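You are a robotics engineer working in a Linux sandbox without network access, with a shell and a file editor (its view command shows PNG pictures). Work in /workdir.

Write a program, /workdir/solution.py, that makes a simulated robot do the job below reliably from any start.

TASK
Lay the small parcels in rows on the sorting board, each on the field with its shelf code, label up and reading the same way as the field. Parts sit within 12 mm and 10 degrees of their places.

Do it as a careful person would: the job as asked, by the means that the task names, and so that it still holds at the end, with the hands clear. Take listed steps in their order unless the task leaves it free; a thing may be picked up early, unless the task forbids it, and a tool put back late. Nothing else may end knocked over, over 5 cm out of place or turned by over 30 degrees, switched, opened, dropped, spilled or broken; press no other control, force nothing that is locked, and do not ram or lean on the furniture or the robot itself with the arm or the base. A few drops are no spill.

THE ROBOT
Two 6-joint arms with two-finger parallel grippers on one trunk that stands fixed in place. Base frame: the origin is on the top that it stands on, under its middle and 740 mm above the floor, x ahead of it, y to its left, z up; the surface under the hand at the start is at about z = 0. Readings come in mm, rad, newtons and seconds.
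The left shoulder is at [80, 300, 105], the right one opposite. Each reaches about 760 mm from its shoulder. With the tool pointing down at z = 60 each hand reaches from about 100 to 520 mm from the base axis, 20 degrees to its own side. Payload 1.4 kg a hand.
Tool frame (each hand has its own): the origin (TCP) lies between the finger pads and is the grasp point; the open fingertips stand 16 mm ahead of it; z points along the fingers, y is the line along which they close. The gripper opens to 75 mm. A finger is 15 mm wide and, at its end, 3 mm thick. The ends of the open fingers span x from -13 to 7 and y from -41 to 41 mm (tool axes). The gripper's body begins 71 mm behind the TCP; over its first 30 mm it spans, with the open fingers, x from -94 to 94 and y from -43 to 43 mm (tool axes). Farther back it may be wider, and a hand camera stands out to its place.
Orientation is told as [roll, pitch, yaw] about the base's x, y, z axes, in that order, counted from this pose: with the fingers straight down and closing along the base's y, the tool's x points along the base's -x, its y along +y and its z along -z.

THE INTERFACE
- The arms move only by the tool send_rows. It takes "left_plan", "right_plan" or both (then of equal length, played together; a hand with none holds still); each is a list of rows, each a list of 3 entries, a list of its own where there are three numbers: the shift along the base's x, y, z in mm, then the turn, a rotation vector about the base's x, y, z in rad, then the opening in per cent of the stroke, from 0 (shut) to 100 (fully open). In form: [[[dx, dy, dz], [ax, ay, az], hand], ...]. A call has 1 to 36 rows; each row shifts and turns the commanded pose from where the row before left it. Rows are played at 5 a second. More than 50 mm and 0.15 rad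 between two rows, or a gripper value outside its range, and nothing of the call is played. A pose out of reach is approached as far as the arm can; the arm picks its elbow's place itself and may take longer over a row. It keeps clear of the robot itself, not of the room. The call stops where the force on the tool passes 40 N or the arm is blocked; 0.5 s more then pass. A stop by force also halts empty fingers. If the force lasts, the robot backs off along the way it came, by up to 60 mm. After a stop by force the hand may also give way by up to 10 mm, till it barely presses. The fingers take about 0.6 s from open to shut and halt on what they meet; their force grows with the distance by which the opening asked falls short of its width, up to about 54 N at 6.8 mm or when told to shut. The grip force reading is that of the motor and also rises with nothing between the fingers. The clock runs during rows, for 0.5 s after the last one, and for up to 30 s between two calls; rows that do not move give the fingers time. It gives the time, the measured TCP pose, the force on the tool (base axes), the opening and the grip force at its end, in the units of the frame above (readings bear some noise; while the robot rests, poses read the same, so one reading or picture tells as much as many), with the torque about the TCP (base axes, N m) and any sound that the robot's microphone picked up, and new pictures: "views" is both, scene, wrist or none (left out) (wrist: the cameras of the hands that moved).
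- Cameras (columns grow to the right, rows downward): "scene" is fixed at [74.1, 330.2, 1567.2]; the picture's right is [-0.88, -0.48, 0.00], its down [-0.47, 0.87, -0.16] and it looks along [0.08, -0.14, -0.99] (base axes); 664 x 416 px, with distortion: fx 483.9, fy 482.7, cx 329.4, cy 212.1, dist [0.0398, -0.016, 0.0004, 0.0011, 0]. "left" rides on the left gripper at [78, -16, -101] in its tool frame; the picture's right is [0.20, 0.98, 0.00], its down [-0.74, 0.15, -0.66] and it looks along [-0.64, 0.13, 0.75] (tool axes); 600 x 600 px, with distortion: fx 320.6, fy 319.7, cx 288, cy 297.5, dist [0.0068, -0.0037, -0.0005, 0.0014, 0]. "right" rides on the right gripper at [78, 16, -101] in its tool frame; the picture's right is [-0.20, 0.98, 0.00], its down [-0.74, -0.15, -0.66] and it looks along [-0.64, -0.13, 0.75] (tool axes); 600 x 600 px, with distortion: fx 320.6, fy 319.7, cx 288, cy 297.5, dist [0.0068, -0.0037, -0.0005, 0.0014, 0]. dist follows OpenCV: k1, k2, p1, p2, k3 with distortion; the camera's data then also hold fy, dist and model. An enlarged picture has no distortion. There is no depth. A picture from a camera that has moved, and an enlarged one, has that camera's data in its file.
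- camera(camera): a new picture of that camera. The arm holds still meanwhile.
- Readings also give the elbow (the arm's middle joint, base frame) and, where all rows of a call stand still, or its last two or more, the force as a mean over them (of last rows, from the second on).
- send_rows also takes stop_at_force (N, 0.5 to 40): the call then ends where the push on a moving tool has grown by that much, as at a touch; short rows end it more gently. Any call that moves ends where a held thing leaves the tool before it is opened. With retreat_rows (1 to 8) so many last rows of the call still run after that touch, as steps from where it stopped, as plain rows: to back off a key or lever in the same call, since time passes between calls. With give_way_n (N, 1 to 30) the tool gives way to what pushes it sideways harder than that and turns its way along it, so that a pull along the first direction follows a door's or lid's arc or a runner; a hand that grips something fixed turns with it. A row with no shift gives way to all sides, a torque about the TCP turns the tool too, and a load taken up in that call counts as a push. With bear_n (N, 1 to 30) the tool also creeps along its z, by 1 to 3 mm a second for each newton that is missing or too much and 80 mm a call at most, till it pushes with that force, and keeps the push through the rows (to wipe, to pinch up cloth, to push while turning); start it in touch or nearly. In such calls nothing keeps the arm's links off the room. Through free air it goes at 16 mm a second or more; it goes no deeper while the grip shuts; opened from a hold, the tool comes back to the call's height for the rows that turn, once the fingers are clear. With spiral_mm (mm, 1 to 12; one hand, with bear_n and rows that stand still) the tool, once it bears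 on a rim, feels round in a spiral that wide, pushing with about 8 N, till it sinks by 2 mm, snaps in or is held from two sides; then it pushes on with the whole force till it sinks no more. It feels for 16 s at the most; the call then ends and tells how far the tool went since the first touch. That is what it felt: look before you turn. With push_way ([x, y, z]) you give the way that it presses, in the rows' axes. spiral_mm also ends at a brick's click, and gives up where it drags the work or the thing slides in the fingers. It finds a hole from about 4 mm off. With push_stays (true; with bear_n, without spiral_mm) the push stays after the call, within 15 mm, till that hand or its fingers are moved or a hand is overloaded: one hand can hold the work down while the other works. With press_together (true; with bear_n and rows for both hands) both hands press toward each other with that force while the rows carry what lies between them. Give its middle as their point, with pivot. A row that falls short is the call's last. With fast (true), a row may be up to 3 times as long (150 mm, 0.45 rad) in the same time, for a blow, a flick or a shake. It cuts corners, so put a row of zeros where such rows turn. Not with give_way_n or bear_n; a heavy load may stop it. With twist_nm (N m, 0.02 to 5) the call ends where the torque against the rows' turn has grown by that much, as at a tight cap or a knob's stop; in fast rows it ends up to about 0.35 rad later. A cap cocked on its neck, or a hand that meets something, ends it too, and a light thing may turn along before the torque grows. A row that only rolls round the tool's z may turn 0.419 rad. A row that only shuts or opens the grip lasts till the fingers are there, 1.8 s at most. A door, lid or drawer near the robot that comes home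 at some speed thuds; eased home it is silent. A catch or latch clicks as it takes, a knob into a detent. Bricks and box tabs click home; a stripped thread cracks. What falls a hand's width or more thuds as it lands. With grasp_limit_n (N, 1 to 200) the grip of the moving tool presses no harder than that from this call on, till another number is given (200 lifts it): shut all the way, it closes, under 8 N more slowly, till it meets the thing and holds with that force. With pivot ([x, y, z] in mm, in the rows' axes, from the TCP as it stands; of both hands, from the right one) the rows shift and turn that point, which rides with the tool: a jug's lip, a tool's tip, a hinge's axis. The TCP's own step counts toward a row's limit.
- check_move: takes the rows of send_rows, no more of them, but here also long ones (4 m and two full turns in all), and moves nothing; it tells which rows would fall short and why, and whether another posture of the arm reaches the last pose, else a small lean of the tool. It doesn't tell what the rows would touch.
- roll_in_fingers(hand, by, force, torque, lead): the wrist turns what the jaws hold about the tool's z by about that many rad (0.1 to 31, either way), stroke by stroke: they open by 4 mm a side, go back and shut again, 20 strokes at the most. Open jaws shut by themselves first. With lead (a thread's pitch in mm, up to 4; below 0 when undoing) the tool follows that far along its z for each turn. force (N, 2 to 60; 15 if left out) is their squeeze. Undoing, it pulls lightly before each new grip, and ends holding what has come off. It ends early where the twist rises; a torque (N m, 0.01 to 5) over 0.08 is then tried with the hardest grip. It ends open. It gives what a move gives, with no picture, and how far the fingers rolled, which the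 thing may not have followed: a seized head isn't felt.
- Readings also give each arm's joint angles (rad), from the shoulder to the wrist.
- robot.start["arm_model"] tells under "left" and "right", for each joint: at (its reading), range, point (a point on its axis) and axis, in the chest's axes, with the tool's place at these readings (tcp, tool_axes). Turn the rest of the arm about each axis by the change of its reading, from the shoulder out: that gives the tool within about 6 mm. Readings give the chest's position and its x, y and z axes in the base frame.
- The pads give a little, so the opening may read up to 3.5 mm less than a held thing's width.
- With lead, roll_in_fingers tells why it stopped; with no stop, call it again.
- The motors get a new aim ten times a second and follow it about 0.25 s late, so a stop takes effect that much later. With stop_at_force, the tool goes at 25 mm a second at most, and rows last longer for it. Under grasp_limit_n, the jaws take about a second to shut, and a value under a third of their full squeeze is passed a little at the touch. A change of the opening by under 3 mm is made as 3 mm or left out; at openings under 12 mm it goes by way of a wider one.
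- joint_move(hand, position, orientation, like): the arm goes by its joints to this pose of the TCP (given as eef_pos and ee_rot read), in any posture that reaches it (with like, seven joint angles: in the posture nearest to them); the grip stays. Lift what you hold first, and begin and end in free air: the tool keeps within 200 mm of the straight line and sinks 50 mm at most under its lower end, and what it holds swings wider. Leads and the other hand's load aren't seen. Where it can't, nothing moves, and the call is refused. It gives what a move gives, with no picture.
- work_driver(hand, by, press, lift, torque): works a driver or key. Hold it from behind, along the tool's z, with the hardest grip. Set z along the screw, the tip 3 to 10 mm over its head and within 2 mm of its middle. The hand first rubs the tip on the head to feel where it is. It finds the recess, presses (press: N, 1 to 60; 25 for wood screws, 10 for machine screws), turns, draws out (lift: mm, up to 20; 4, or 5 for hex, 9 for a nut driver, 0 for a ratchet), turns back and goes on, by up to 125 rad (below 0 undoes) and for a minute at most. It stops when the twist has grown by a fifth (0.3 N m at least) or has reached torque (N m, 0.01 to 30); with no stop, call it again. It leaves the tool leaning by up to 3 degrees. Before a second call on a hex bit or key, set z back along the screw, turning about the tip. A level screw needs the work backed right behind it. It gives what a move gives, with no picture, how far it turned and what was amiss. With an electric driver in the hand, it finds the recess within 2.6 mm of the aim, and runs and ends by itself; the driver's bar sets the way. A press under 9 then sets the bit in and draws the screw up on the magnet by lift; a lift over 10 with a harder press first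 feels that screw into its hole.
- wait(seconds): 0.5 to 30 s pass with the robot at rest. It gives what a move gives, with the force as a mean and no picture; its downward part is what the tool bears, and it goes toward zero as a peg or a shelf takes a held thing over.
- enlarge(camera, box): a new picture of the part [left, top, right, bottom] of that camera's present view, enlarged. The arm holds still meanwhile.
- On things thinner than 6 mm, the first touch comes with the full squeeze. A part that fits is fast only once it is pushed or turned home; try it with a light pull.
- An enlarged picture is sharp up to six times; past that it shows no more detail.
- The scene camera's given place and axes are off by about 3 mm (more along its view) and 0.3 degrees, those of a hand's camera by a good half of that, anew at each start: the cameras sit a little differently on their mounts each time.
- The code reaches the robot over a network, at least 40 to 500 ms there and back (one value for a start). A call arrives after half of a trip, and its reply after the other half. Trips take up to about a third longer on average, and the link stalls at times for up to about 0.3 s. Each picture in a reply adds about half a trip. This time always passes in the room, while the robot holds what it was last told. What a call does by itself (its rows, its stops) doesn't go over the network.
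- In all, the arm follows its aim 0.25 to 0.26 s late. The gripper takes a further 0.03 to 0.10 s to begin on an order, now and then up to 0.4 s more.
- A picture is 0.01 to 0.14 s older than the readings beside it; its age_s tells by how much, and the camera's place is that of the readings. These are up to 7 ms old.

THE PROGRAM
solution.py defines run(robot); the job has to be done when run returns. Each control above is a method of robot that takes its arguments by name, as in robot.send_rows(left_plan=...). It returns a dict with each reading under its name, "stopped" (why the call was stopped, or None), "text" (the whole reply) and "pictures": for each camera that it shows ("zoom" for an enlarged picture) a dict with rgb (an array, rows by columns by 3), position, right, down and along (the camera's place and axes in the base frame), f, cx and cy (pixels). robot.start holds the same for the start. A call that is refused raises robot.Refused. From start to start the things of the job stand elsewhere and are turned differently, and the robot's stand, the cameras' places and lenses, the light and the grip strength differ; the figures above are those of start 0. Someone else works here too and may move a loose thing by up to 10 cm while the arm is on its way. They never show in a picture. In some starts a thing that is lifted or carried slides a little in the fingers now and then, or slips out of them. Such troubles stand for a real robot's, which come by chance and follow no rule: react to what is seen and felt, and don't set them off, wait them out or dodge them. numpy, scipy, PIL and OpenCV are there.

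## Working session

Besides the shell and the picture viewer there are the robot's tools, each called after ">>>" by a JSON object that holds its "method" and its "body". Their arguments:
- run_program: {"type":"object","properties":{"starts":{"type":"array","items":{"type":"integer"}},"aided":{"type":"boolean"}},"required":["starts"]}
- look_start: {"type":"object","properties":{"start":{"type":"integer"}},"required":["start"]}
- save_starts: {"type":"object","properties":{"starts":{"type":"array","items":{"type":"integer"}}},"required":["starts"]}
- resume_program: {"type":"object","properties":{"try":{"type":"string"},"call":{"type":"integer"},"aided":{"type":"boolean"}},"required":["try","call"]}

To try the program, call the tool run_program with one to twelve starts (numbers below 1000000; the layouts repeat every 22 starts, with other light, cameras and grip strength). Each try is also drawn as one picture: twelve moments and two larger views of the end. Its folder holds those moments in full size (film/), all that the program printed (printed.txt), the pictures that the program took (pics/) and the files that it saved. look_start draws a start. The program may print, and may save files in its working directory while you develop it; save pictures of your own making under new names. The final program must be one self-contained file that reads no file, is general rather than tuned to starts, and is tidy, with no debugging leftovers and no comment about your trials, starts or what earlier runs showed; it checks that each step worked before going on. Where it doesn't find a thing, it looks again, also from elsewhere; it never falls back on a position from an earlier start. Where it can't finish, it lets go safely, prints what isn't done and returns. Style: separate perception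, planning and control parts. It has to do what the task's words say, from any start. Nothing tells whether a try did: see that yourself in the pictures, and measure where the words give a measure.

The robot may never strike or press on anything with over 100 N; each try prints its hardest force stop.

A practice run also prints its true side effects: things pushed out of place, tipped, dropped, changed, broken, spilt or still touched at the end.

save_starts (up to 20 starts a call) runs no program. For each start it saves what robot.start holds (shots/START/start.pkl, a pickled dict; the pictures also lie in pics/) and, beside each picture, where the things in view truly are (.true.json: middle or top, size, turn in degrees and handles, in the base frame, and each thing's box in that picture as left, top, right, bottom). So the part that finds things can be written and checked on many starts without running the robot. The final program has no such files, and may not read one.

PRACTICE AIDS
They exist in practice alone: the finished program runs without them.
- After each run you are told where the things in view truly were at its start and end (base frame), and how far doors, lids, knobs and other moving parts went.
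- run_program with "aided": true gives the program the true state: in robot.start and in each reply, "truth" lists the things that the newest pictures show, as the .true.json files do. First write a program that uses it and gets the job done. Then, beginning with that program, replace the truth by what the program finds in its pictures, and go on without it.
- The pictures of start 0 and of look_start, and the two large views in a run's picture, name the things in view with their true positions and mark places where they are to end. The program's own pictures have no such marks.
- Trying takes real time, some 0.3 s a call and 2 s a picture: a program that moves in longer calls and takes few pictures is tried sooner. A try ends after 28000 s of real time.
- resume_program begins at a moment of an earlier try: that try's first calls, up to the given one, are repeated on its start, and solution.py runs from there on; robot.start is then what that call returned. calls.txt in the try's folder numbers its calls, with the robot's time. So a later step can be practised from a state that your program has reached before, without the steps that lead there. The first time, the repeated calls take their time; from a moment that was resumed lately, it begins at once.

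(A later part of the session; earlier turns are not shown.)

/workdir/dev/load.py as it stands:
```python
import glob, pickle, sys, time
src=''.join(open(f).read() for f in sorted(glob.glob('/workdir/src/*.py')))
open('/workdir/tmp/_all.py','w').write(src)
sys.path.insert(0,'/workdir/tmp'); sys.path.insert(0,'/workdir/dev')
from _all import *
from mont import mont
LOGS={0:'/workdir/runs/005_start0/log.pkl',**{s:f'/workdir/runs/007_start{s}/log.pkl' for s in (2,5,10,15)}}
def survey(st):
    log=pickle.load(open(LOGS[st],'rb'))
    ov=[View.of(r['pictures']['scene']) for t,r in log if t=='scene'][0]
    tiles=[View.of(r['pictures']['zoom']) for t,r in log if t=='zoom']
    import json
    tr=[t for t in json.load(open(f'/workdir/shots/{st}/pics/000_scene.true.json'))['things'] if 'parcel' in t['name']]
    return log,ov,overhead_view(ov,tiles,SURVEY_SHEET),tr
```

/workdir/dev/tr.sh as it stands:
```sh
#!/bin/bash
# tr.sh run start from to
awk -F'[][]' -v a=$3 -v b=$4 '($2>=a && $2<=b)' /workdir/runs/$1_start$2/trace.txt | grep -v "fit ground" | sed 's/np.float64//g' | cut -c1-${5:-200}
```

```bash
cd /workdir && cat src/70_job.py
```

```text
# ======================================================================================
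# The job
# ======================================================================================

LAST_STRETCH, MOST_SLIDE = 40.0, 24.0
MOST_STEPS, MOST_SETBACKS, MOST_SWEEPS = 90, 25, 2


class Job:
    def __init__(self, robot):
        self.link = Link(robot)
        self.arms = {side: Arm(self.link, side) for side in SIDES}
        self.scene = self.planner = None
        self.working = None     # The arm that moved last.
        self.target = None      # The pose that its tool was to go to.
        self.current = None     # The parcel that was dealt with last.
        self.held = None        # Its box in the tool's frame and the tool's pose as it was taken, while it is held.
        self.surveyed, self.sweeps = False, 0

    @property
    def sides(self):
        """The arms, first the one that is at work."""
        return sorted(SIDES, key=lambda side: side != self.working)

    @property
    def holding(self):
        return self.held is not None and self.arms[self.working].width > self.held[0].size[0] - 10

    # ---- Moving about

    def rise(self, arm, escapes=4):
        """Lifts an empty hand above the parcels; where the straight way is barred, by way of a step aside."""
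        poses = self.planner.climb(arm.side, arm.tool, None)[1:] if self.planner else []
        try:
            if poses:
                arm.go(poses, 21.0)
        except Setback:
            if not escapes:
                raise
            arm.feel_to([step_aside(arm.tool)])
            self.rise(arm, escapes - 1)

    def park(self, sides, posture=PARKS[0]):
        plans = {}
        for arm in (self.arms[side] for side in sides):
            joints = mirrored(arm.side, posture)
            if np.abs(arm.joints - joints).max() > 0.15:
                self.rise(arm)
                arm.opening = STROKE
                plans[arm.side] = arm.swing_rows(joints)
        if plans and (stopped := self.link.send(plans)):
            raise Setback(f"parking was stopped ({stopped})")

    def travel(self, side, goal, load=None):
        """Takes an arm to above a tool pose and gives its camera's view from there."""
        arm = self.arms[side]
        self.park([OTHER[side]])
        self.working, self.target = side, goal
        if not arm.calibration.samples:
            self.take_bearings(arm)
        arm.go(self.planner.route(side, arm.tool, goal, load))
        return self.look(arm, load)

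    def take_bearings(self, arm):
        """Finds out over the board by how much an arm's readings are off."""
        for tool in self.planner.bearing_poses(arm.side):
            arm.go(self.planner.route(arm.side, arm.tool, tool))
            self.look(arm)
            if arm.calibration.samples:
                return
        raise Setback(f"the {arm.side} camera doesn't find the board")

    def view(self, arm):
        return View.from_hand(self.link.picture(arm.side), arm.read, arm.tool, arm.width)

    def look(self, arm, load=None):
        """The hand camera's view, located on the ground where that is possible."""
        tool, view = arm.tool, self.view(arm)
        hidden = self.scene.others(None) + self.scene.fixtures + ([Box(tool @ load.pose, load.size)] if load else [])
        correction = self.scene.ground.locate(view, view.without(hidden, 5), 28 if arm.calibration.samples else 50)
        if correction is not None:
            arm.calibration.learn(arm.read, correction @ tool)
            view.pose = correction @ view.pose
        return view

    def lower(self, arm, pose, load=None):
        """Brings the tool straight down to a pose that is clear of the parcels."""
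        above = self.planner.climb(arm.side, pose, load)[:0:-1]
        arm.go([step for step in above if step[2, 3] < arm.tool[2, 3] + 5] + [pose], 21.0, 14.0)

    # ---- Finding things

    def survey(self):
        """Looks over the whole table; where parcels are missing, also with the arms elsewhere and from the hands."""
        for posture in PARKS:
            self.park(SIDES, posture)
            hidden = TRUNK + [box for arm in self.arms.values() for box in arm_boxes(arm.side, arm.joints)]
            area = WORK_AREA if self.scene is None else WORK_AREA[self.scene.ground.table.distance(WORK_AREA) < 70]
            view = self.link.overhead(area, hidden)
            if self.scene is None and (board := find_board(view)) is not None:
                self.scene = Scene(board)
                self.planner = Planner(self.scene, {side: arm.calibration for side, arm in self.arms.items()})
            if self.scene is not None:
                self.scene.survey(view)
                if self.scene.missing <= 0:
                    break
        if self.scene is None:
            raise Setback("the board's fields can't be made out")
        self.surveyed = True

    def sweep(self):
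        """Has the hand cameras go over the table till no parcel is missing."""
        self.surveyed, self.sweeps = False, self.sweeps + 1
        for spot in self.planner.search_spots():
            side, tool = self.planner.viewpoint(Parcel(Box(spot, np.full(3, USUAL_HEIGHT))), self.sides, False)
            if side is not None and self.scene.missing > 0:
                self.scene.search(self.travel(side, tool), spot)

    def confirm(self, view, parcel):
        """The parcel that a close view shows at this one's place. A view from higher up tells a new one's height."""
        arm, found = self.arms[self.working], self.scene.examine(view, parcel)
        if found is not None and found.eye is not None:
            arm.go([self.planner.reachable(arm.side, shift(z=1.5 * LEAST_BASELINE) @ arm.tool)])
            found = self.scene.examine(self.look(arm), found)
        if found is None:
            raise Setback("a parcel isn't where it was expected")
        self.scene.assign()
        self.current = found
        return found

    def inspect(self, parcel, sideways):
        """Has a hand camera look at a parcel's top, or at one of its long sides."""
        side, tool = self.planner.viewpoint(parcel, self.sides, sideways)
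        if side is None:
            raise Setback("a parcel can't be looked at")
        self.arms[side].opening = STROKE
        view = self.travel(side, tool)
        if self.confirm(view, parcel).label is None and sideways:
            self.scene.find_face(view, parcel)

    # ---- Moving parcels

    def approach(self, parcel, aim, move):
        """Hovers over the grasp until a close look confirms the move. Gives that move, or None if it is off."""
        for earlier_looks in range(3):
            arm, tool, before = self.arms[move.side], parcel.box.pose @ move.grasp, aim_for(parcel)
            arm.opening = STROKE
            found = self.confirm(self.travel(move.side, tool), parcel)
            if found is not parcel or aim_for(parcel) != before or (aim == "place" and self.scene.is_placed(parcel)):
                return None
            if earlier_looks and np.all(np.less(gap(tool, parcel.box.pose @ move.grasp), (6, 0.1))):
                return move
            move = self.planner.move_for(parcel, aim, 2, move.side)
            if move is None:
                break
            distance, angle = gap(tool, parcel.box.pose @ move.grasp)
            if move.side == arm.side and distance < 45 and angle < 0.45:
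                return move
        parcel.failures += 1
        return None

    def keep_in_sight(self, arm, parcel, leeway):
        """Follows a parcel's label from close by, so that the fingers are aimed by the same view."""
        pose = parcel.box.pose
        if parcel.label is not None:
            seen = self.scene.follow(self.view(arm), parcel, True)
            distance, angle = gap(pose, parcel.box.pose)
            if seen is False or distance > leeway or angle > 0.35:
                raise Setback("a parcel has moved from under the hand")

    def pick(self, parcel, move):
        """Takes hold of a parcel."""
        arm, box = self.arms[move.side], parcel.box

        def over_grasp():
            return self.planner.reachable(move.side, box.pose @ shift(z=LAST_STRETCH) @ move.grasp)

        arm.opening, self.target = self.planner.opening_for(parcel, move), box.pose @ move.grasp
        self.lower(arm, over_grasp())
        self.keep_in_sight(arm, parcel, 25)
        if np.linalg.norm(arm.feel_to([over_grasp()] + [box.pose @ shift(z=z) @ move.grasp for z in (20, 0)])) > 8:
            raise Setback("the fingers can't get down beside a parcel")
        self.keep_in_sight(arm, parcel, 12)
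        arm.grip(0.0)
        if abs(arm.width - box.size[0]) > (20 if parcel.label is None else 10):
            raise Setback("the fingers didn't close on the parcel")
        pose = inverse(arm.tool) @ box.pose
        across = np.sign(pose[1, 0]) * np.array([0.0, 1.0, 0.0])
        pose = moved(pose, np.r_[0.0, -pose[1, 3], 0.0, np.cross(pose[:3, 0], across)])
        box.size[0], parcel.eye, parcel.sized = arm.width + 0.5, None, True
        self.scene.lose(parcel)
        self.held = Box(pose, box.size), arm.tool

    def set_down(self, parcel, goal):
        """Carries the held parcel to a pose and opens the fingers there. One that has slid in them touches down early."""
        arm, (load, _) = self.arms[self.working], self.held

        def grounding(tool):
            return shift(z=Box(goal, load.size).corners()[:, 2].min() - Box(tool @ load.pose, load.size).corners()[:, 2].min())

        view = self.travel(arm.side, goal @ inverse(load.pose), load)
        if not self.holding:
            raise Setback("a parcel has slipped from the fingers")
        if parcel.label is not None:
            parcel.box.pose = arm.tool @ load.pose
            fit = parcel.find_label(view, view.usable, IN_HAND)
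            if fit.agreement > 0.68:
                load.pose = inverse(arm.tool) @ fit.pose
        tool = self.planner.reachable(arm.side, goal @ inverse(load.pose))
        tool = shift(z=-0.5) @ grounding(tool) @ tool
        self.lower(arm, self.planner.reachable(arm.side, shift(z=LAST_STRETCH) @ tool), load)
        miss = arm.feel_to([tool])
        if np.hypot(*miss[:2]) > 10 or miss[2] > MOST_SLIDE * -tool[2, 2] or not self.holding:
            raise Setback("a parcel can't be set down")
        parcel.box.pose, self.held = grounding(arm.tool) @ arm.tool @ load.pose, None
        arm.grip(load.size[0] + 2 * PLACE_PLAY)
        self.scene.regain(parcel)

    def carry_out(self, parcel, move):
        """Moves a parcel and checks how it has come to lie."""
        arm = self.arms[move.side]
        self.pick(parcel, move)
        self.set_down(parcel, move.goal)
        if move.purpose == "tip":
            parcel.box = landed(parcel.box, self.scene.board)
            arm.go([retreat_from(move.goal) @ arm.tool], 8.0)
            self.rise(arm)
            self.inspect(parcel, False)
        else:
            self.rise(arm)
            self.confirm(self.look(arm), parcel)

    def let_go(self):
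        """Leaves the hands empty. A parcel that is still held goes back, or else down where it is."""
        if self.holding:
            arm, (load, taken_at) = self.arms[self.working], self.held
            try:
                self.set_down(self.current, taken_at @ load.pose)
            except Setback:
                if self.holding:
                    height = Box(arm.tool @ load.pose, load.size).corners()[:, 2].min()
                    arm.feel_to([shift(z=BOARD_TOP - height) @ arm.tool])
        self.held = None
        for arm in self.arms.values():
            if arm.opening == 0.0:
                arm.grip(max(arm.width, 10) + 2 * PLACE_PLAY)

    # ---- The whole

    def step(self):
        """Does the next thing that is to be done; False if there is none."""
        scene, planner = self.scene, self.planner
        pending = [parcel for parcel in scene.parcels if not scene.is_placed(parcel) and parcel.failures < MOST_FAILURES
                   and (parcel.label is None or parcel.code is not None)]
        if perched := [parcel for parcel in pending if parcel.perched]:
            self.current, self.surveyed = perched[0], False
            self.inspect(perched[0], False)
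            return True
        blank = any(parcel.label is None for parcel in pending)
        begun = [parcel for parcel in pending if parcel is self.current and (parcel.label is None or not blank)]
        choice = planner.next_move(begun, self.working) or planner.next_move(pending, self.working)
        if choice is None and (unseen := [parcel for parcel in pending if parcel.eye is not None or parcel.suspected]):
            self.current, self.surveyed = unseen[0], False
            unseen[0].failures += 1
            self.inspect(unseen[0], False)
            return True
        choice = choice or planner.clearing_move(pending, self.working)
        if choice is None:
            return False
        parcel, aim, move = choice
        self.current, self.surveyed = parcel, False
        if aim == "tip" and not parcel.faced:
            self.inspect(parcel, True)
        elif (move := self.approach(parcel, aim, move)) is not None:
            self.carry_out(parcel, move)
            if aim == "clear":
                self.current.failures += 1
                self.current = None
        return True

    def work(self):
        """Goes on till a look over the whole table shows nothing more that can be done."""
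        setbacks, unsure = 0, True
        for _ in range(MOST_STEPS):
            try:
                if unsure:
                    self.let_go()
                    self.current = None
                    self.survey()
                    unsure = False
                elif self.scene.missing > 0 and self.sweeps == 0:
                    self.sweep()
                elif self.step():
                    continue
                elif not self.surveyed:
                    unsure = True
                elif self.scene.drop_suspects() > 0 and self.sweeps < MOST_SWEEPS:
                    self.sweep()
                else:
                    return
            except (Setback, np.linalg.LinAlgError, cv2.error) as setback:
                print(f"Looking again: {setback}.")
                setbacks, unsure = setbacks + 1, True
                if self.current is not None:
                    self.current.failures += 1
                    self.planner.failed[self.working].append(self.target)
                if setbacks >= (MOST_SETBACKS if self.scene else 3):
                    return

    def finish(self):
        """Clears the hands and tells how things stand."""
        try:
            self.let_go()
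            self.park(SIDES)
        except Setback as setback:
            print(f"The arms aren't parked: {setback}.")
        if self.scene is None:
            print("Nothing is done: the board wasn't found.")
            return
        done = {parcel.code for parcel in self.scene.parcels if self.scene.is_placed(parcel, 11.0, 0.16)}
        undone = [code for code in self.scene.board.fields if code not in done]
        print(f"Not done: {', '.join(undone)}." if undone else "Every parcel lies on its field.")


def run(robot):
    job = Job(robot)
    job.work()
    job.finish()
```

```bash
cd /workdir && cat dev/t_replay.py && cat dev/debug.py && cat dev/mk_ev.py dev/t_ev.py && dev/tr.sh 021 106 225 300 170 | head -120
```

```text
"""Rebuilds the ground map of a run and gives its wrist views with the logged tool poses."""
import sys,re; sys.path.insert(0,'/workdir/dev')
from load import *
from rep import load as lo, full, Fake, Done
def first_scene(run):
    log=lo('/workdir/runs/'+run.replace('_','_start')); job=Job(Fake(log)); job.survey(); return log,job
def read_at(log,n,side):
    while side+'_eef_pos' not in log[n][2]: n-=1
    r=log[n][2]; pose=shift(*r[side+'_eef_pos']); pose[:3,:3]=Rotation.from_euler('xyz',r[side+'_ee_rot']).as_matrix(); return pose@DOWN,r[side+'_gripper_width']
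def truth_at(log,n):
    SZ=dict(zip([f"{a}-{b}" for a in (8, 11) for b in range(1, 7)], [(52,108,50),(50,104,42),(46,88,54),(54,100,36),(48,110,46),(52,92,40),(48,98,33),(54,106,45),(46,102,38),(50,86,48),(52,96,31),(47,94,43)]))
    out={}
    for _,_,r in log[:n+1]:
        for t in r.get('truth') or []:
            if 'parcel' in t['name']: out[min(SZ,key=lambda k:np.abs(np.array(SZ[k])-t['size']).sum())]=t
    return out
def views(run,log,job):
    """Yields call number, side, view (located if possible), located flag, hidden boxes."""
    for n,(name,kw,r) in enumerate(log):
        if name=='camera' and kw['camera'] in SIDES:
            side=kw['camera']; arm=job.arms[side]; read,w=read_at(log,n,side); tool=arm.calibration.true(read)
            view=View.from_hand(full(r)['pictures'][side],read,tool,w)
            yield n,arm,read,tool,view
def true_boxes(log,n,off):
    out={}
    for k,t in truth_at(log,n).items():
        c=np.array(t['centre'])+off; out[k]=Box(level(c[0],c[1],c[2]+27,np.radians(t['yaw'])),np.array([60,112,54.]) if t['tilt']<30 else np.array([112,112,54.]))
    return out


# ---------------- development logging (not part of the final program) ----------------
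import pickle as _pickle, time as _time, traceback as _traceback
_T0 = _time.time()
_out = open("trace.txt", "w")
_state = dict(call=0, reply=None, truth={})
_SIZES = dict(zip([f"{a}-{b}" for a in (8, 11) for b in range(1, 7)], [(52,108,50),(50,104,42),(46,88,54),(54,100,36),(48,110,46),(52,92,40),(48,98,33),(54,106,45),(46,102,38),(50,86,48),(52,96,31),(47,94,43)]))
def _log(*a):
    print(f"[{_state['call']}]", *a, file=_out, flush=True)
def _p(pose):
    return f"({pose[0,3]:.1f},{pose[1,3]:.1f},{pose[2,3]:.1f} y{np.degrees(yaw_of(pose)):.1f} t{np.degrees(min(tilt_of(pose),tilt_of(pose@DOWN))):.1f})"
def _d(a, b):
    d = difference(a, b)
    return f"{d[:3].round(1)} {np.degrees(d[3:]).round(1)}"
def _true_near(pose):
    ts = list(_state["truth"].items())
    if not ts: return ""
    k, t = min(ts, key=lambda kt: np.linalg.norm(np.array(kt[1]["centre"][:2]) - pose[:2, 3]))
    return f"true {k} {t['centre']} y{t['yaw']} t{t['tilt']}"
class _Recorder:
    def __init__(self, robot):
        self._robot, self.start, self.Refused = robot, robot.start, robot.Refused
        self._file = open("replies.pkl", "wb")
        self._keep("start", {}, robot.start)
    def _keep(self, name, kw, reply):
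        slim = dict(reply)
        slim["pictures"] = {c: {k: (cv2.imencode(".png", v)[1].tobytes() if k == "rgb" else v) for k, v in p.items()} for c, p in (reply.get("pictures") or {}).items()}
        _pickle.dump((name, kw, slim), self._file); self._file.flush()
        for t in reply.get("truth") or []:
            if "parcel" in t["name"]:
                k = min(_SIZES, key=lambda k: np.abs(np.array(_SIZES[k]) - t["size"]).sum())
                _state["truth"][k] = t
        _state["reply"] = reply
    def __getattr__(self, name):
        def call(**kw):
            _state["call"] += 1
            reply = getattr(self._robot, name)(**kw)
            self._keep(name, kw, reply)
            if name == "send_rows":
                sides = [s for s in SIDES if f"{s}_plan" in kw]
                _log("   rows", sides[0][0], len(kw[sides[0] + "_plan"]), f"t={reply['time_s']}", "F", reply[sides[0] + "_wrist_force"], "w", reply[sides[0] + "_gripper_width"], reply[sides[0] + "_grip_force"], reply["stopped"] or "", {k: v for k, v in reply.items() if not k.startswith(("left_", "right_", "chest", "time_s", "text", "pictures", "stopped", "truth")) and "joints allow" not in k} or "")
            return reply
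        return call
def _wrap(cls, name, after=None, before=None):
    old = getattr(cls, name)
    def new(self, *a, **k):
        if before: before(self, *a, **k)
        r = old(self, *a, **k)
        if after: after(r, self, *a, **k)
        return r
    setattr(cls, name, new)
_wrap(Pattern, "fit", lambda r, s, v, u, pose, spread, sc: (s.pitch > 1 or v.eye[2] < 600) and _log("     fit", "ground" if s.pitch > 1 else "label", f"ag {r.agreement:.2f} area {r.area / (100 if s.pitch > 1 else s.area):.2f}", _d(pose, r.pose)))
_wrap(Ground, "locate", lambda r, s, *a: r is None and _log("   NOT LOCATED"))
_wrap(Calibration, "learn", None, lambda s, read, true: _log("   located", s.side[0], _p(true), "miss", _d(s.true(read), true)))
_wrap(Arm, "follow", lambda r, s, poses, *a, **k: poses and _log("   ->", _p(poses[-1]), "err", _d(poses[-1], s.tool)))
_wrap(Scene, "survey", lambda r, s, v: [_log("survey", len(s.parcels))] + [_log("   ", p.code, _p(p.box.pose), p.box.size.round(1), "" if p.eye is None else "guess", "perched" if p.perched else "", "suspected" if p.suspected else "", _true_near(p.box.pose)) for p in s.parcels])
_wrap(Scene, "examine", lambda r, s, v, p: _log("  examine", p.code, "->", r and (_p(r.box.pose), r.box.size.round(1).tolist(), r.label is not None and sorted([(round(x), k) for k, x in r.readings[-1].items()])[::-1][:2]), _true_near(p.box.pose)))
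_wrap(Outline, "fit", lambda r, s, g, *a: s.view.eye[2] < 600 and _log("     outline", _d(g.pose, r.pose), r.size.round(1), "support", np.round(s.support(r), 2)))
_old_share = print_share
def print_share(*a):
    r = _old_share(*a); _log("  print share", r); return r
_wrap(Job, "approach", None, lambda s, p, aim, m: _log("MOVE", p.code, aim, m.side, m.purpose, "from", _p(p.box.pose), "to", _p(m.goal), "grasp", _p(m.grasp), f"cost {m.cost:.1f}", f"real {_time.time() - _T0:.0f}"))
_wrap(Job, "pick", lambda r, s, p, m: _log("  held", _p(s.held[0].pose), s.held[0].size.round(1), m.purpose, "to", _p(m.goal)))
_wrap(Job, "keep_in_sight", lambda r, s, a, p, l: _log("   sight", _p(p.box.pose), _true_near(p.box.pose)))
_wrap(Job, "sweep", None, lambda s: _log("SWEEP"))
_wrap(Job, "inspect", None, lambda s, p, sw: _log("INSPECT", p.code, _p(p.box.pose), "sideways" if sw else "top", "perched" if p.perched else ""))
_old_init = Setback.__init__
def _init(self, *a):
    _old_init(self, *a); _log("SETBACK", *a)
Setback.__init__ = _init
_run = run
def run(robot):
    try:
        _run(_Recorder(robot))
    except BaseException:
        _log(_traceback.format_exc()); raise
    _log("END real %.0f cpu %.0f" % (_time.time() - _T0, _time.process_time()))
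"""Caches located hand views and overhead views with the ground and true boxes: tmp/ev_RUN.pkl"""
import sys,os,glob,pickle,re; sys.path.insert(0,'/workdir/dev')
from ohv import *
def boxes_at(log,n,off):
    out={}
    for k,t in truth_at(log,n).items():
        c=np.array(t['centre'])+off; w,l,h=t['size']; tl=t['tilt']
        flat=min(tl,180-tl)<12
        out[k]=(Box(level(c[0],c[1],c[2]+h/2,np.radians(t['yaw'])),np.array([w,l,h],float)) if flat else Box(level(c[0],c[1],c[2]+32,0),np.array([120,120,64.])),tl)
    return out
def make(run,every=12,must=()):
    log,job=first_scene(run); sc=job.scene
    tr=truth_at(log,14); off=np.median([p.box.pose[:3,3]-tr[p.code]['centre'] for p in sc.parcels if p.code in tr],0)*(1,1,0)
    trace=open('/workdir/runs/'+run.replace('_','_start')+'/trace.txt').read()
    located={int(m) for m in re.findall(r"\[(\d+)\]    located",trace)}; outl={int(m) for m in re.findall(r"\[(\d+)\]      outline",trace)}
    items=[]; k=0
    for n,arm,read,tool,view in views(run,log,job):
        if n not in located: continue
        k+=1
        if not (k<3 or k%every==0 or n in outl or n in must): continue
        bs=boxes_at(log,n,off)
        c=sc.ground.locate(view,view.without([b for b,_ in bs.values()]+sc.fixtures,5),50)
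        if c is None: continue
        arm.calibration.learn(read,c@tool); view.pose=c@view.pose
        if arm.width<70 and log[n-1][2][arm.side+'_grip_force']>10: continue
        items.append((n,(view.rgb,view.pose,view.matrix,view.usable),{k:(b.pose,b.size,t) for k,(b,t) in bs.items()}))
    surveys=[int(m) for m in re.findall(r"\[(\d+)\] survey",trace)]
    for n in surveys[1:][:8]:
        view,_=ohv(run,n)
        view.usable=view.without(TRUNK+[b for s in SIDES for b in arm_boxes(s,joints_for(s,read_at(log,n,s)[0]))],0)
        items.append((n,(view.rgb,view.pose,view.matrix,view.usable),{k:(b.pose,b.size,t) for k,(b,t) in boxes_at(log,n,off).items()}))
    pickle.dump((sc.ground,sc.fixtures,items),open(f'/workdir/tmp/ev_{run}.pkl','wb')); print(run,len(items),flush=True)
if __name__=='__main__':
    for run in sys.argv[1:]: make(run,5)
import sys; sys.path.insert(0,'/workdir/dev')
from load import *
def items(run):
    ground,fix,its=pickle.load(open(f'/workdir/tmp/ev_{run}.pkl','rb'))
    for n,v,bs in its:
        yield ground,fix,n,View(*v),{k:(Box(p,s),t) for k,(p,s,t) in bs.items()}
def picture(ground,fix,view,boxes,margin=3):
    o=Outline.of(view,view.without(fix,4)&view.without(boxes,margin),ground)
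    e=o.evidence; ev=np.dstack([128+127*e,128-60*np.abs(e),128-127*e]).astype(np.uint8); rgb=o.view.rgb
    if view.eye[2]>600:
        sh=Sheet.covering(level(310,200,20,-np.pi/2),500,500,500/300); rgb=o.view.sample(sh.points())[0]; ev=o.view.sample(sh.points(),ev)[0]
    return np.hstack([rgb,ev])[...,::-1]
if __name__=='__main__':
    ims=[];names=[]
    for a in sys.argv[1:]:
        run,ns=a.split(':'); ns=list(map(int,ns.split(',')))
        for ground,fix,n,view,bs in items(run):
            if n in ns:
                ims.append(picture(ground,fix,view,[b for k,(b,t) in bs.items() if t<20 and k!='8-4'])); names.append(f'{run}:{n}')
    mont(ims,2,'/workdir/tmp/a.png',1.1,names)
[225]      fit label ag 0.97 area 1.00 [ 0.5  0.4 -0. ] [-0.2  0.3 -0. ]
[225]    sight (306.1,-177.5,41.3 y82.5 t0.0) true 8-4 [309.0, -177.0, 23.0] y82.0 t0
[226]    rows r 10 t=531.9 F [0.4, 0.5, 0.7] w 75.1 0.0  
[226]    -> (306.1,-177.5,30.0 y0.0 t0.0) err [ 0.9 -0.2  0.4] [-0.1  0.2 -0. ]
[227]      fit label ag 0.90 area 0.99 [ 0.5 -0.6  0.1] [ 0.6 -0.1  0.1]
[227]    sight (306.6,-178.1,41.4 y82.6 t0.0) true 8-4 [309.0, -177.0, 23.0] y82.0 t0
[228]    rows r 1 t=533.9 F [0.1, 0.5, 0.9] w 53.4 29.4  
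[228]   held (0.7,0.0,-12.6 y90.0 t0.2) [ 53.9 102.8  36.4] place to (232.6,-85.8,41.3 y90.2 t0.0)
[229]    rows r 9 t=536.4 F [0.8, 0.8, 0.0] w 53.4 29.7  
[229]    -> (233.3,-85.8,101.8 y0.2 t0.2) err [ 1.3  0.4 -3.5] [-0.3  0.1 -0. ]
[230]    located r (234.2,-85.4,98.0 y-148.2 t0.6) miss [-0.3  0.  -0.3] [-0.3 -0.4 -0.1]
[230]      fit label ag 0.90 area 0.89 [-1.5  1.3 -3.3] [ 0.8 -3.   0.7]
[231]    rows r 3 t=538.2 F [-0.1, 1.2, 1.1] w 53.4 29.7  
[231]    -> (234.3,-87.2,71.4 y28.6 t3.2) err [-0.6  0.4  3.2] [ 0.3 -0.7  0.3]
[232]    rows r 9 t=540.9 F [0.3, -0.2, 2.5] w 53.4 29.2  
[232]    -> (234.3,-87.2,31.4 y28.6 t3.2) err [-0.3  0.3  1.1] [ 0.1  0.3 -0.1]
[233]    rows r 1 t=542.0 F [-0.5, -0.7, 1.0] w 63.6 0.0  
[234]    rows r 6 t=543.8 F [-0.6, -0.4, -1.9] w 63.6 0.1  
[234]    -> (233.6,-87.0,115.4 y27.2 t3.7) err [-1.  -2.  -4.6] [-0.7  0.6  0. ]
[235]    located r (232.5,-86.8,110.3 y45.3 t4.5) miss [-0.1  2.2 -0.5] [-0.2  0.1  0.2]
[235]      fit label ag 0.93 area 1.00 [-0.3  0.5 -1.2] [-0.5 -0.1 -0.4]
[235]   examine 8-4 -> ('(232.1,-85.0,40.4 y89.7 t0.0)', [53.9, 102.8, 35.4], [(45, '8-4'), (37, '11-4')]) true 8-4 [235.0, -84.0, 23.0] y90.0 t0
[235] MOVE 8-3 place left place from (162.4,330.9,54.9 y-78.0 t0.0) to (232.9,-156.7,59.9 y90.2 t0.0) grasp (0.3,15.0,-12.9 y-179.8 t28.0) cost 20.1 real 733
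[236]    rows r 2 t=547.8 F [1.0, 0.2, -1.5] w 63.6 0.2  
[236]    -> (232.5,-86.8,116.1 y45.2 t4.5) err [0.3 0.6 0.6] [ 0.1 -0.1 -0.1]
[237]    rows r 32 t=554.9 F [0.2, 0.5, -0.9] w 74.5 0.1  
[238]    rows l 27 t=561.0 F [0.2, 1.2, 1.6] w 74.5 0.1  
[238]    -> (177.1,333.7,127.6 y167.0 t18.4) err [-0.5  1.8 -0.1] [0.4 0.2 0.4]
[239]    located l (179.0,338.1,126.6 y168.4 t18.4) miss [ 2.3  2.5 -0.9] [-0.4 -0.3  0.3]
[239]      fit label ag 0.97 area 1.00 [ 0.5  0.3 -0. ] [ 0.5  0.  -0. ]
[239]   examine 8-3 -> ('(162.9,331.3,54.9 y-78.0 t0.0)', [44.1, 85.8, 54.9], [(29, '8-3'), (23, '8-2')]) true 8-3 [167.0, 334.0, 27.0] y-78.0 t0
[240]    rows l 6 t=564.9 F [3.1, 3.4, 1.6] w 64.6 0.0  
[240]    -> (194.2,337.9,81.9 y12.0 t20.0) err [-0.3 -2.2 -0.9] [-0.4 -0.3 -0.4]
[241]      fit label ag 0.96 area 1.00 [-1.5  1.2  0.5] [1.  0.7 0. ]
[241]    sight (161.4,332.4,55.4 y-78.0 t0.0) true 8-3 [167.0, 334.0, 27.0] y-78.0 t0
[242]    rows l 10 t=567.9 F [-0.5, -0.7, 0.9] w 64.6 0.1  
[242]    -> (192.7,339.1,42.4 y12.0 t20.0) err [1.7 0.2 1.2] [-0.1  0.2  0. ]
[243]      fit label ag 0.97 area 0.99 [-0.5  0.8 -0.3] [0.7 0.5 0.2]
[243]    sight (160.9,333.3,55.1 y-77.7 t0.0) true 8-3 [167.0, 334.0, 27.0] y-78.0 t0
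[244]    rows l 1 t=569.9 F [-1.3, 0.2, 1.5] w 45.6 30.3  
[244]   held (34.9,0.0,-0.0 y-90.0 t20.5) [46.1 85.8 55.1] place to (232.9,-156.7,59.9 y90.2 t0.0)
[245]    rows l 36 t=571.8 F [1.5, 1.9, 1.9] w 29.9 0.1 stopped in row 7 (left hand): the held thing left the tool; the commanded pose is now the measured one 
[245]    -> (200.2,-156.8,120.8 y-179.8 t20.5) err [ -7.2 496.2   9.2] [  15.2    2.7 -167.6]
[245] SETBACK the left arm didn't get through (stopped in row 7 (left hand): the held thing left the tool; the commanded pose is now the measured one)
[246]    rows l 1 t=572.9 F [-0.9, 0.7, 0.2] w 39.8 0.2  
[247]    rows l 20 t=577.5 F [1.4, -1.8, -0.6] w 74.8 0.0  
[258] survey 12
[258]     11-3 (291.8,-408.9,37.0 y2.6 t0.0) [ 44.6 104.9  37. ]    true 11-3 [294.0, -408.0, 19.0] y2.0 t0
[258]     8-2 (176.1,-560.5,43.4 y106.6 t0.0) [ 49.6 107.1  43.4]    true 8-2 [178.0, -559.0, 21.0] y106.0 t0
[258]     11-4 (201.6,-428.6,46.6 y20.4 t0.0) [49.3 84.7 46.6]    true 11-4 [204.0, -427.0, 24.0] y20.0 t0
[258]     8-5 (402.2,240.5,44.7 y-127.4 t0.0) [ 46.9 114.3  44.7]    true 8-5 [406.0, 241.0, 23.0] y-128.0 t0
[258]     11-5 (395.4,365.3,31.2 y128.3 t0.0) [51.9 96.9 31.2]    true 11-5 [401.0, 367.0, 16.0] y128.0 t0
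[258]     8-1 (232.3,-299.8,54.0 y89.7 t0.0) [ 52.2 111.9  49. ]    true 8-1 [235.0, -299.0, 30.0] y90.0 t0
[258]     11-6 (373.2,57.1,47.9 y90.4 t0.0) [ 47.1 103.   42.9]    true 11-6 [374.0, 58.0, 27.0] y90.0 t0
[258]     8-6 (231.5,55.6,44.5 y90.4 t0.0) [51.8 92.4 39.5]    true 8-6 [235.0, 57.0, 25.0] y90.0 t0
[258]     11-1 (374.3,-300.2,37.4 y90.0 t0.0) [48.1 99.1 32.4]    true 11-1 [377.0, -300.0, 22.0] y90.0 t0
[258]     11-2 (276.0,174.6,44.1 y90.2 t0.0) [ 54.2 109.4  44.1]    true 11-2 [280.0, 176.0, 23.0] y90.0 t0
[258]     8-4 (231.9,-85.2,40.4 y89.8 t0.0) [ 53.9 102.8  35.4]    true 8-4 [235.0, -84.0, 23.0] y90.0 t0
[258]     None (223.4,344.9,54.6 y-163.0 t0.0) [58.8 61.5 54.6]   suspected true 8-3 [220.0, 337.0, 44.0] y-72.0 t90
[258] INSPECT None (223.4,344.9,54.6 y-163.0 t0.0) sideways 
[259]    rows l 17 t=591.6 F [0.9, 0.6, 0.5] w 74.8 0.0  
[259]    -> (223.4,344.9,115.0 y0.0 t0.0) err [-3.2  2.6  0.8] [0.2 0.  0.8]
[260]    located l (220.3,345.4,115.9 y-150.5 t0.5) miss [ 0.  -2.1  0. ] [0.3 0.2 0.2]
[260]      outline [11.7 -3.6  0.6] [0.  0.  1.4] [61.1 59.6 55.2] support [0.91 1.  ]
[260]   print share 0.0
[260]   examine None -> ('(235.2,341.3,55.2 y-161.6 t0.0)', [61.1, 59.6, 55.2], False) true 8-3 [220.0, 337.0, 44.0] y-72.0 t90
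[260]   print share 0.008944870390653524
[260] MOVE None tip left tip from (235.2,341.3,55.2 y18.4 t0.0) to (345.0,-131.4,56.7 y-90.0 t63.9) grasp (0.0,0.0,-13.0 y0.0 t0.0) cost 5.5 real 799
[261]    rows l 14 t=597.1 F [2.2, 2.4, 2.4] w 74.8 0.0  
[261]    -> (235.2,341.3,114.0 y0.0 t0.0) err [ 0.7 -1.2 -0.6] [ 0.2 -0.  -1.1]
[262]    located l (235.0,340.1,113.7 y101.5 t0.3) miss [-0.8 -0.   0.3] [-0.5 -0.  -0. ]
[262]      outline [-26.5   3.2   1.7] [0.  0.  1.4] [62.4 65.5 56.9] support [0.96 0.99]
[262]   print share 0.0
[262]   examine None -> ('(208.6,344.5,56.9 y19.7 t0.0)', [62.4, 65.5, 56.9], False) true 8-3 [220.0, 337.0, 44.0] y-72.0 t90
[263]    rows l 5 t=600.7 F [1.5, -0.9, 2.3] w 74.8 0.0  
[263]    -> (208.6,344.5,83.9 y0.0 t0.0) err [0.4 0.5 1.9] [-0.1 -0.1  0.3]
[263]    sight (208.6,344.5,56.9 y19.7 t0.0) true 8-3 [220.0, 337.0, 44.0] y-72.0 t90
[264]    rows l 10 t=603.4 F [-1.6, 0.4, 1.2] w 74.8 0.0  
[264]    -> (208.6,344.5,43.9 y0.0 t0.0) err [-0.3  0.1  0.2] [ 0.4 -0.1  0. ]
[264]    sight (208.6,344.5,56.9 y19.7 t0.0) true 8-3 [220.0, 337.0, 44.0] y-72.0 t90
[265]    rows l 1 t=605.1 F [-0.5, -0.7, 1.0] w 53.4 28.7  
[265]   held (0.5,0.0,-14.1 y-90.0 t0.2) [53.9 65.5 56.9] tip to (345.0,-131.3,58.2 y-90.0 t63.7)
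[266]    rows l 33 t=612.4 F [-6.2, 5.0, -0.5] w 53.4 28.8  
[266]    -> (345.5,-143.9,121.4 y-179.7 t63.7) err [ 1.   2.8 -4.8] [1.2 0.3 1. ]
[267]    NOT LOCATED
[268]    rows l 4 t=615.1 F [3.6, -1.5, 0.1] w 53.4 29.0  
[268]    -> (345.5,-143.9,91.4 y-179.7 t63.7) err [ 0.8 -1.   2.4] [-0.4 -0.4 -0.2]
[269]    rows l 9 t=617.8 F [-1.8, 2.3, -0.7] w 53.4 29.1  
[269]    -> (345.5,-143.9,51.4 y-179.7 t63.7) err [-0.9  1.  -0.5] [-0.1  0.  -0.2]
[270]    rows l 1 t=618.8 F [-1.2, 1.2, -0.4] w 63.6 0.8  
[271]    rows l 8 t=621.1 F [1.6, -2.1, -1.8] w 63.6 0.3  
[271]    -> (344.4,-93.0,51.2 y-179.9 t63.7) err [-1.  -4.2 -2.4] [-0.1  0.2 -0.3]
[272]    rows l 6 t=623.0 F [0.0, 0.3, -0.5] w 63.6 0.2  
[272]    -> (343.4,-97.1,144.3 y179.4 t63.9) err [-1.6  0.9 -2.3] [ 0.1  0.1 -0.1]
[272] INSPECT None (344.1,-140.9,58.9 y-90.2 t0.0) top 
[273]    rows l 27 t=629.5 F [4.8, -8.9, 4.4] w 74.5 0.0  
[273]    -> (344.1,-140.9,127.9 y43.3 t16.0) err [1.9 0.8 9.3] [-0.2  0.4 -0. ]
[274]    located l (346.0,-136.7,136.3 y39.5 t16.1) miss [ 0.   3.4 -0.9] [-0.1  0.  -0. ]
[274]      outline [ -4.2 -48.3   1.9] [ 0.  0. 26.] [59.2 68.8 55.8] support [0.9 1. ]
[274]   print share 0.004453441295546558
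[274]   examine None -> ('(339.9,-189.2,60.8 y-64.3 t0.0)', [59.2, 68.8, 55.8], False) true 8-3 [352.0, -172.0, 49.0] y-167.0 t90
[274] MOVE None tip right tip from (339.9,-189.2,60.8 y-64.3 t0.0) to (374.2,-134.2,56.9 y-45.0 t62.7) grasp (0.0,0.0,-13.0 y0.0 t0.0) cost 6.6 real 840
[275]    rows l 36 t=639.3 F [-2.3, 3.6, 2.4] w 74.5 0.1  
[276]    rows l 1 t=640.2 F [-0.5, 2.4, 1.6] w 74.5 0.0  
[277]    rows r 23 t=645.5 F [-1.2, -0.6, -0.3] w 74.5 0.1  
[277]    -> (339.9,-189.2,118.8 y0.0 t0.0) err [ 1.3 -0.5  1.4] [ 0.2 -0.3 -0.6]
[278]    located r (341.4,-191.4,121.3 y148.6 t0.4) miss [ 0.2 -1.7  1.1] [ 0.2  0.3 -0.2]
[278]      outline [20.  20.5  1.4] [  0.    0.  -11.9] [61.7 73.1 57.2] support [0.95 0.99]
[278]   print share 0.0
[278]   examine None -> ('(359.9,-168.7,62.2 y-76.1 t0.0)', [61.7, 73.1, 57.2], False) true 8-3 [352.0, -172.0, 49.0] y-167.0 t90
[279]    rows r 5 t=649.1 F [1.3, 0.5, 1.7] w 74.5 0.1  
[279]    -> (359.9,-168.7,89.2 y0.0 t0.0) err [ 0.1  0.  -0.4] [0.2 0.2 0.6]
[279]    sight (359.9,-168.7,62.2 y-76.1 t0.0) true 8-3 [352.0, -172.0, 49.0] y-167.0 t90
[280]    rows r 10 t=651.8 F [4.0, 1.6, 1.3] w 74.5 0.1  
[280]    -> (359.9,-168.7,49.2 y0.0 t0.0) err [-0.8  0.2  2. ] [ 0.1 -0.1  0.1]
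[280]    sight (359.9,-168.7,62.2 y-76.1 t0.0) true 8-3 [352.0, -172.0, 49.0] y-167.0 t90
[281]    rows r 1 t=653.4 F [4.7, 2.3, 1.4] w 53.4 30.5  
[281]   held (-0.7,0.0,-13.1 y-90.0 t0.1) [53.9 73.1 57.2] tip to (374.0,-134.0,58.3 y-45.0 t63.2)
[282]    rows r 15 t=657.1 F [0.1, 1.0, 1.0] w 53.4 29.9  
[282]    -> (381.7,-142.7,121.9 y-134.9 t63.2) err [-1.8  0.8 -1.8] [ 1.3  0.5 -0.7]
```

```bash
cd /workdir && ls -la tmp/ev_* | head -40; ls runs | wc -l; for r in 019 020 021; do for d in runs/${r}_start*; do echo -n "$(basename $d):$(grep -c '     outline' $d/trace.txt) "; done; echo; done; cat dev/load.py dev/ed.py; cat src/60_control.py
```

```text
-rw-r--r-- 1 agent agent  66120081 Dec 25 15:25 tmp/ev_014_149.pkl
-rw-r--r-- 1 agent agent  47067540 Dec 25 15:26 tmp/ev_014_23.pkl
-rw-r--r-- 1 agent agent  50821531 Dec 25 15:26 tmp/ev_014_24.pkl
-rw-r--r-- 1 agent agent  39852193 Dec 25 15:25 tmp/ev_014_27.pkl
-rw-r--r-- 1 agent agent  56018594 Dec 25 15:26 tmp/ev_014_28.pkl
-rw-r--r-- 1 agent agent  44181401 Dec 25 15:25 tmp/ev_015_47.pkl
-rw-r--r-- 1 agent agent  41295261 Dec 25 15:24 tmp/ev_016_44.pkl
-rw-r--r-- 1 agent agent  67563149 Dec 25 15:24 tmp/ev_016_45.pkl
-rw-r--r-- 1 agent agent  42738330 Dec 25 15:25 tmp/ev_016_46.pkl
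-rw-r--r-- 1 agent agent  42738331 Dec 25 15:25 tmp/ev_016_48.pkl
-rw-r--r-- 1 agent agent 164258866 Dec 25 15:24 tmp/ev_016_49.pkl
-rw-r--r-- 1 agent agent  53707671 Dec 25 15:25 tmp/ev_016_50.pkl
-rw-r--r-- 1 agent agent  53707670 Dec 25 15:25 tmp/ev_016_51.pkl
-rw-r--r-- 1 agent agent  52264601 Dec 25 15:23 tmp/ev_016_52.pkl
-rw-r--r-- 1 agent agent  55150740 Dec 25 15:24 tmp/ev_016_53.pkl
-rw-r--r-- 1 agent agent  41295261 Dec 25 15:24 tmp/ev_016_54.pkl
-rw-r--r-- 1 agent agent  64677010 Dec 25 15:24 tmp/ev_016_55.pkl
-rw-r--r-- 1 agent agent  50821531 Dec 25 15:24 tmp/ev_016_56.pkl
-rw-r--r-- 1 agent agent  39852190 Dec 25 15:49 tmp/ev_017_59.pkl
-rw-r--r-- 1 agent agent  67563144 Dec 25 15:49 tmp/ev_017_60.pkl
-rw-r--r-- 1 agent agent  74778494 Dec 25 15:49 tmp/ev_017_62.pkl
120
019_start75:5 019_start76:4 019_start77:27 019_start78:6 019_start79:4 019_start80:4 019_start81:6 019_start82:4 019_start84:4 019_start85:0 019_start86:4 019_start87:4 
020_start77:5 020_start85:5 020_start88:5 020_start89:9 020_start90:4 020_start91:5 020_start92:4 020_start93:4 020_start94:4 020_start95:4 020_start96:5 020_start97:6 
021_start100:6 021_start101:4 021_start102:5 021_start103:5 021_start104:5 021_start106:79 021_start107:5 021_start108:4 021_start109:4 021_start110:5 021_start98:4 021_start99:4 
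import glob, pickle, sys, time
src=''.join(open(f).read() for f in sorted(glob.glob('/workdir/src/*.py')))
open('/workdir/tmp/_all.py','w').write(src)
sys.path.insert(0,'/workdir/tmp'); sys.path.insert(0,'/workdir/dev')
from _all import *
from mont import mont
LOGS={0:'/workdir/runs/005_start0/log.pkl',**{s:f'/workdir/runs/007_start{s}/log.pkl' for s in (2,5,10,15)}}
def survey(st):
    log=pickle.load(open(LOGS[st],'rb'))
    ov=[View.of(r['pictures']['scene']) for t,r in log if t=='scene'][0]
    tiles=[View.of(r['pictures']['zoom']) for t,r in log if t=='zoom']
    import json
    tr=[t for t in json.load(open(f'/workdir/shots/{st}/pics/000_scene.true.json'))['things'] if 'parcel' in t['name']]
    return log,ov,overhead_view(ov,tiles,SURVEY_SHEET),tr
def sub(path, old, new, count=1):
    path='/workdir/src/'+path.replace('.py','')+'.py'
    s=open(path).read(); assert old in s,(path,old[:70]); open(path,'w').write(s.replace(old,new,count))
def between(path, a, b, new):
    path='/workdir/src/'+path.replace('.py','')+'.py'
    s=open(path).read(); i=s.index(a); j=s.index(b,i) if b else len(s); open(path,'w').write(s[:i]+new+s[j:])
# ======================================================================================
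# Control
# ======================================================================================

GRIP_FORCE = 30.0
TOUCH_FORCE = 18.0
MOST_ROWS, MOST_LACK = 36, 12.0


class Setback(Exception):
    """A step didn't work out, or the table isn't as it was last seen."""


class Link:
    """The robot and its latest readings."""

    def __init__(self, robot):
        self.robot, self.reply = robot, robot.start

    def send(self, plans, **options):
        """Plays rows for one hand or both, going on after a row that only just falls short. Gives the reason of a stop."""
        length, played, lack = max(map(len, plans.values())), 0, 0.0
        plans = {side: rows + [[[0, 0, 0], [0, 0, 0], rows[-1][2]]] * (length - len(rows)) for side, rows in plans.items()}
        while played < length:
            try:
                self.reply = self.robot.send_rows(
                    **{f"{side}_plan": rows[played:played + MOST_ROWS] for side, rows in plans.items()}, **options)
            except self.robot.Refused as refusal:
                return f"refused: {refusal}"
            if self.reply["stopped"]:
                return self.reply["stopped"]
            if "out of reach" not in self.reply["text"]:
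                played += MOST_ROWS
                continue
            short = re.search(r"row (\d+):.*?short by ([\d.]+) mm", self.reply["text"])
            if short is None or (lack := lack + float(short[2])) > MOST_LACK:
                return "out of reach"
            played += int(short[1])
        return None

    def picture(self, camera):
        return self.robot.camera(camera=camera)["pictures"][camera]

    def overhead(self, area, hidden):
        """A sharp view of the points of an area, joined from enlarged pictures of the scene camera."""
        overview = View.of(self.picture("scene"))
        tiles = [View.of(self.robot.enlarge(camera="scene", box=box)["pictures"]["zoom"])
                 for box in tile_boxes(overview, area, SURVEY_SHEET.pitch)]
        view = overhead_view(overview, tiles, SURVEY_SHEET)
        view.usable = view.without(hidden, 0)
        return view


class Arm:
    """Moves one tool to true poses. Each move starts from the measured pose, so errors don't add up."""

    def __init__(self, link, side):
        self.link, self.side, self.calibration = link, side, Calibration(side)
        self.opening = STROKE

    @property
    def read(self):
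        pose = shift(*self.link.reply[f"{self.side}_eef_pos"])
        pose[:3, :3] = Rotation.from_euler("xyz", self.link.reply[f"{self.side}_ee_rot"]).as_matrix()
        return pose @ DOWN

    @property
    def tool(self):
        return self.calibration.true(self.read)

    @property
    def joints(self):
        return joints_for(self.side, self.read)

    @property
    def width(self):
        return self.link.reply[f"{self.side}_gripper_width"]

    def rows(self, reads, stride):
        """Rows that pass through these poses of the motors and then stand still."""
        grip, rows = float(100 * self.opening / STROKE), []
        reads = [attainable(self.side, pose) for pose in reads]
        for start, goal in zip([self.read] + reads, reads):
            step = difference(start, goal)
            count = int(max(np.linalg.norm(step[:3]) / stride, np.linalg.norm(step[3:]) / 0.14)) + 1
            rows += [[(step[:3] / count).tolist(), (step[3:] / count).tolist(), grip]] * count
        return rows + [[[0, 0, 0], [0, 0, 0], grip]]

    def follow(self, poses, stride, **options):
        """Goes through true poses; gives the reason if that was stopped."""
        return self.link.send({self.side: self.rows([self.calibration.read(pose) for pose in poses], stride)}, **options)

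    def go(self, poses, stride=48.0, slack=35.0):
        """Goes through true poses in free air, and makes sure that it got there."""
        stopped = self.follow(poses, stride)
        if stopped or self.settle(poses[-1]) > slack:
            raise Setback(f"the {self.side} arm didn't get through" + (f" ({stopped})" if stopped else ""))

    def feel_to(self, poses):
        """Goes slowly through true poses where it may meet something. Gives the shift from the last to where it got."""
        stopped = self.follow(poses, 6.0, stop_at_force=TOUCH_FORCE)
        if 3.5 < gap(self.tool, poses[-1])[0] < 12:
            stopped = self.follow(poses[-1:], 6.0, stop_at_force=TOUCH_FORCE)
        if not stopped:
            self.settle(poses[-1])
        return difference(poses[-1], self.tool)[:3]

    def settle(self, aim):
        """Takes back the part of a move that something has kept the soft arm from making, and gives its length."""
        miss = difference(aim, self.tool)
        if np.linalg.norm(np.r_[miss[:2], max(miss[2], 0)]) > 12:
            self.follow([moved(self.tool, miss)], 21.0)
        return np.linalg.norm(miss[:3])

    def swing_rows(self, joints):
        """Rows that turn all joints evenly to these angles."""
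        count = int(np.abs(joints - self.joints).max() / 0.09) + 2
        return self.rows([forward(self.side, q) for q in np.linspace(self.joints, joints, count)[1:]], 48.0)

    def grip(self, opening):
        self.opening = float(np.clip(opening, 0.0, STROKE))
        return self.link.send({self.side: self.rows([], 1.0)}, grasp_limit_n=GRIP_FORCE)
```

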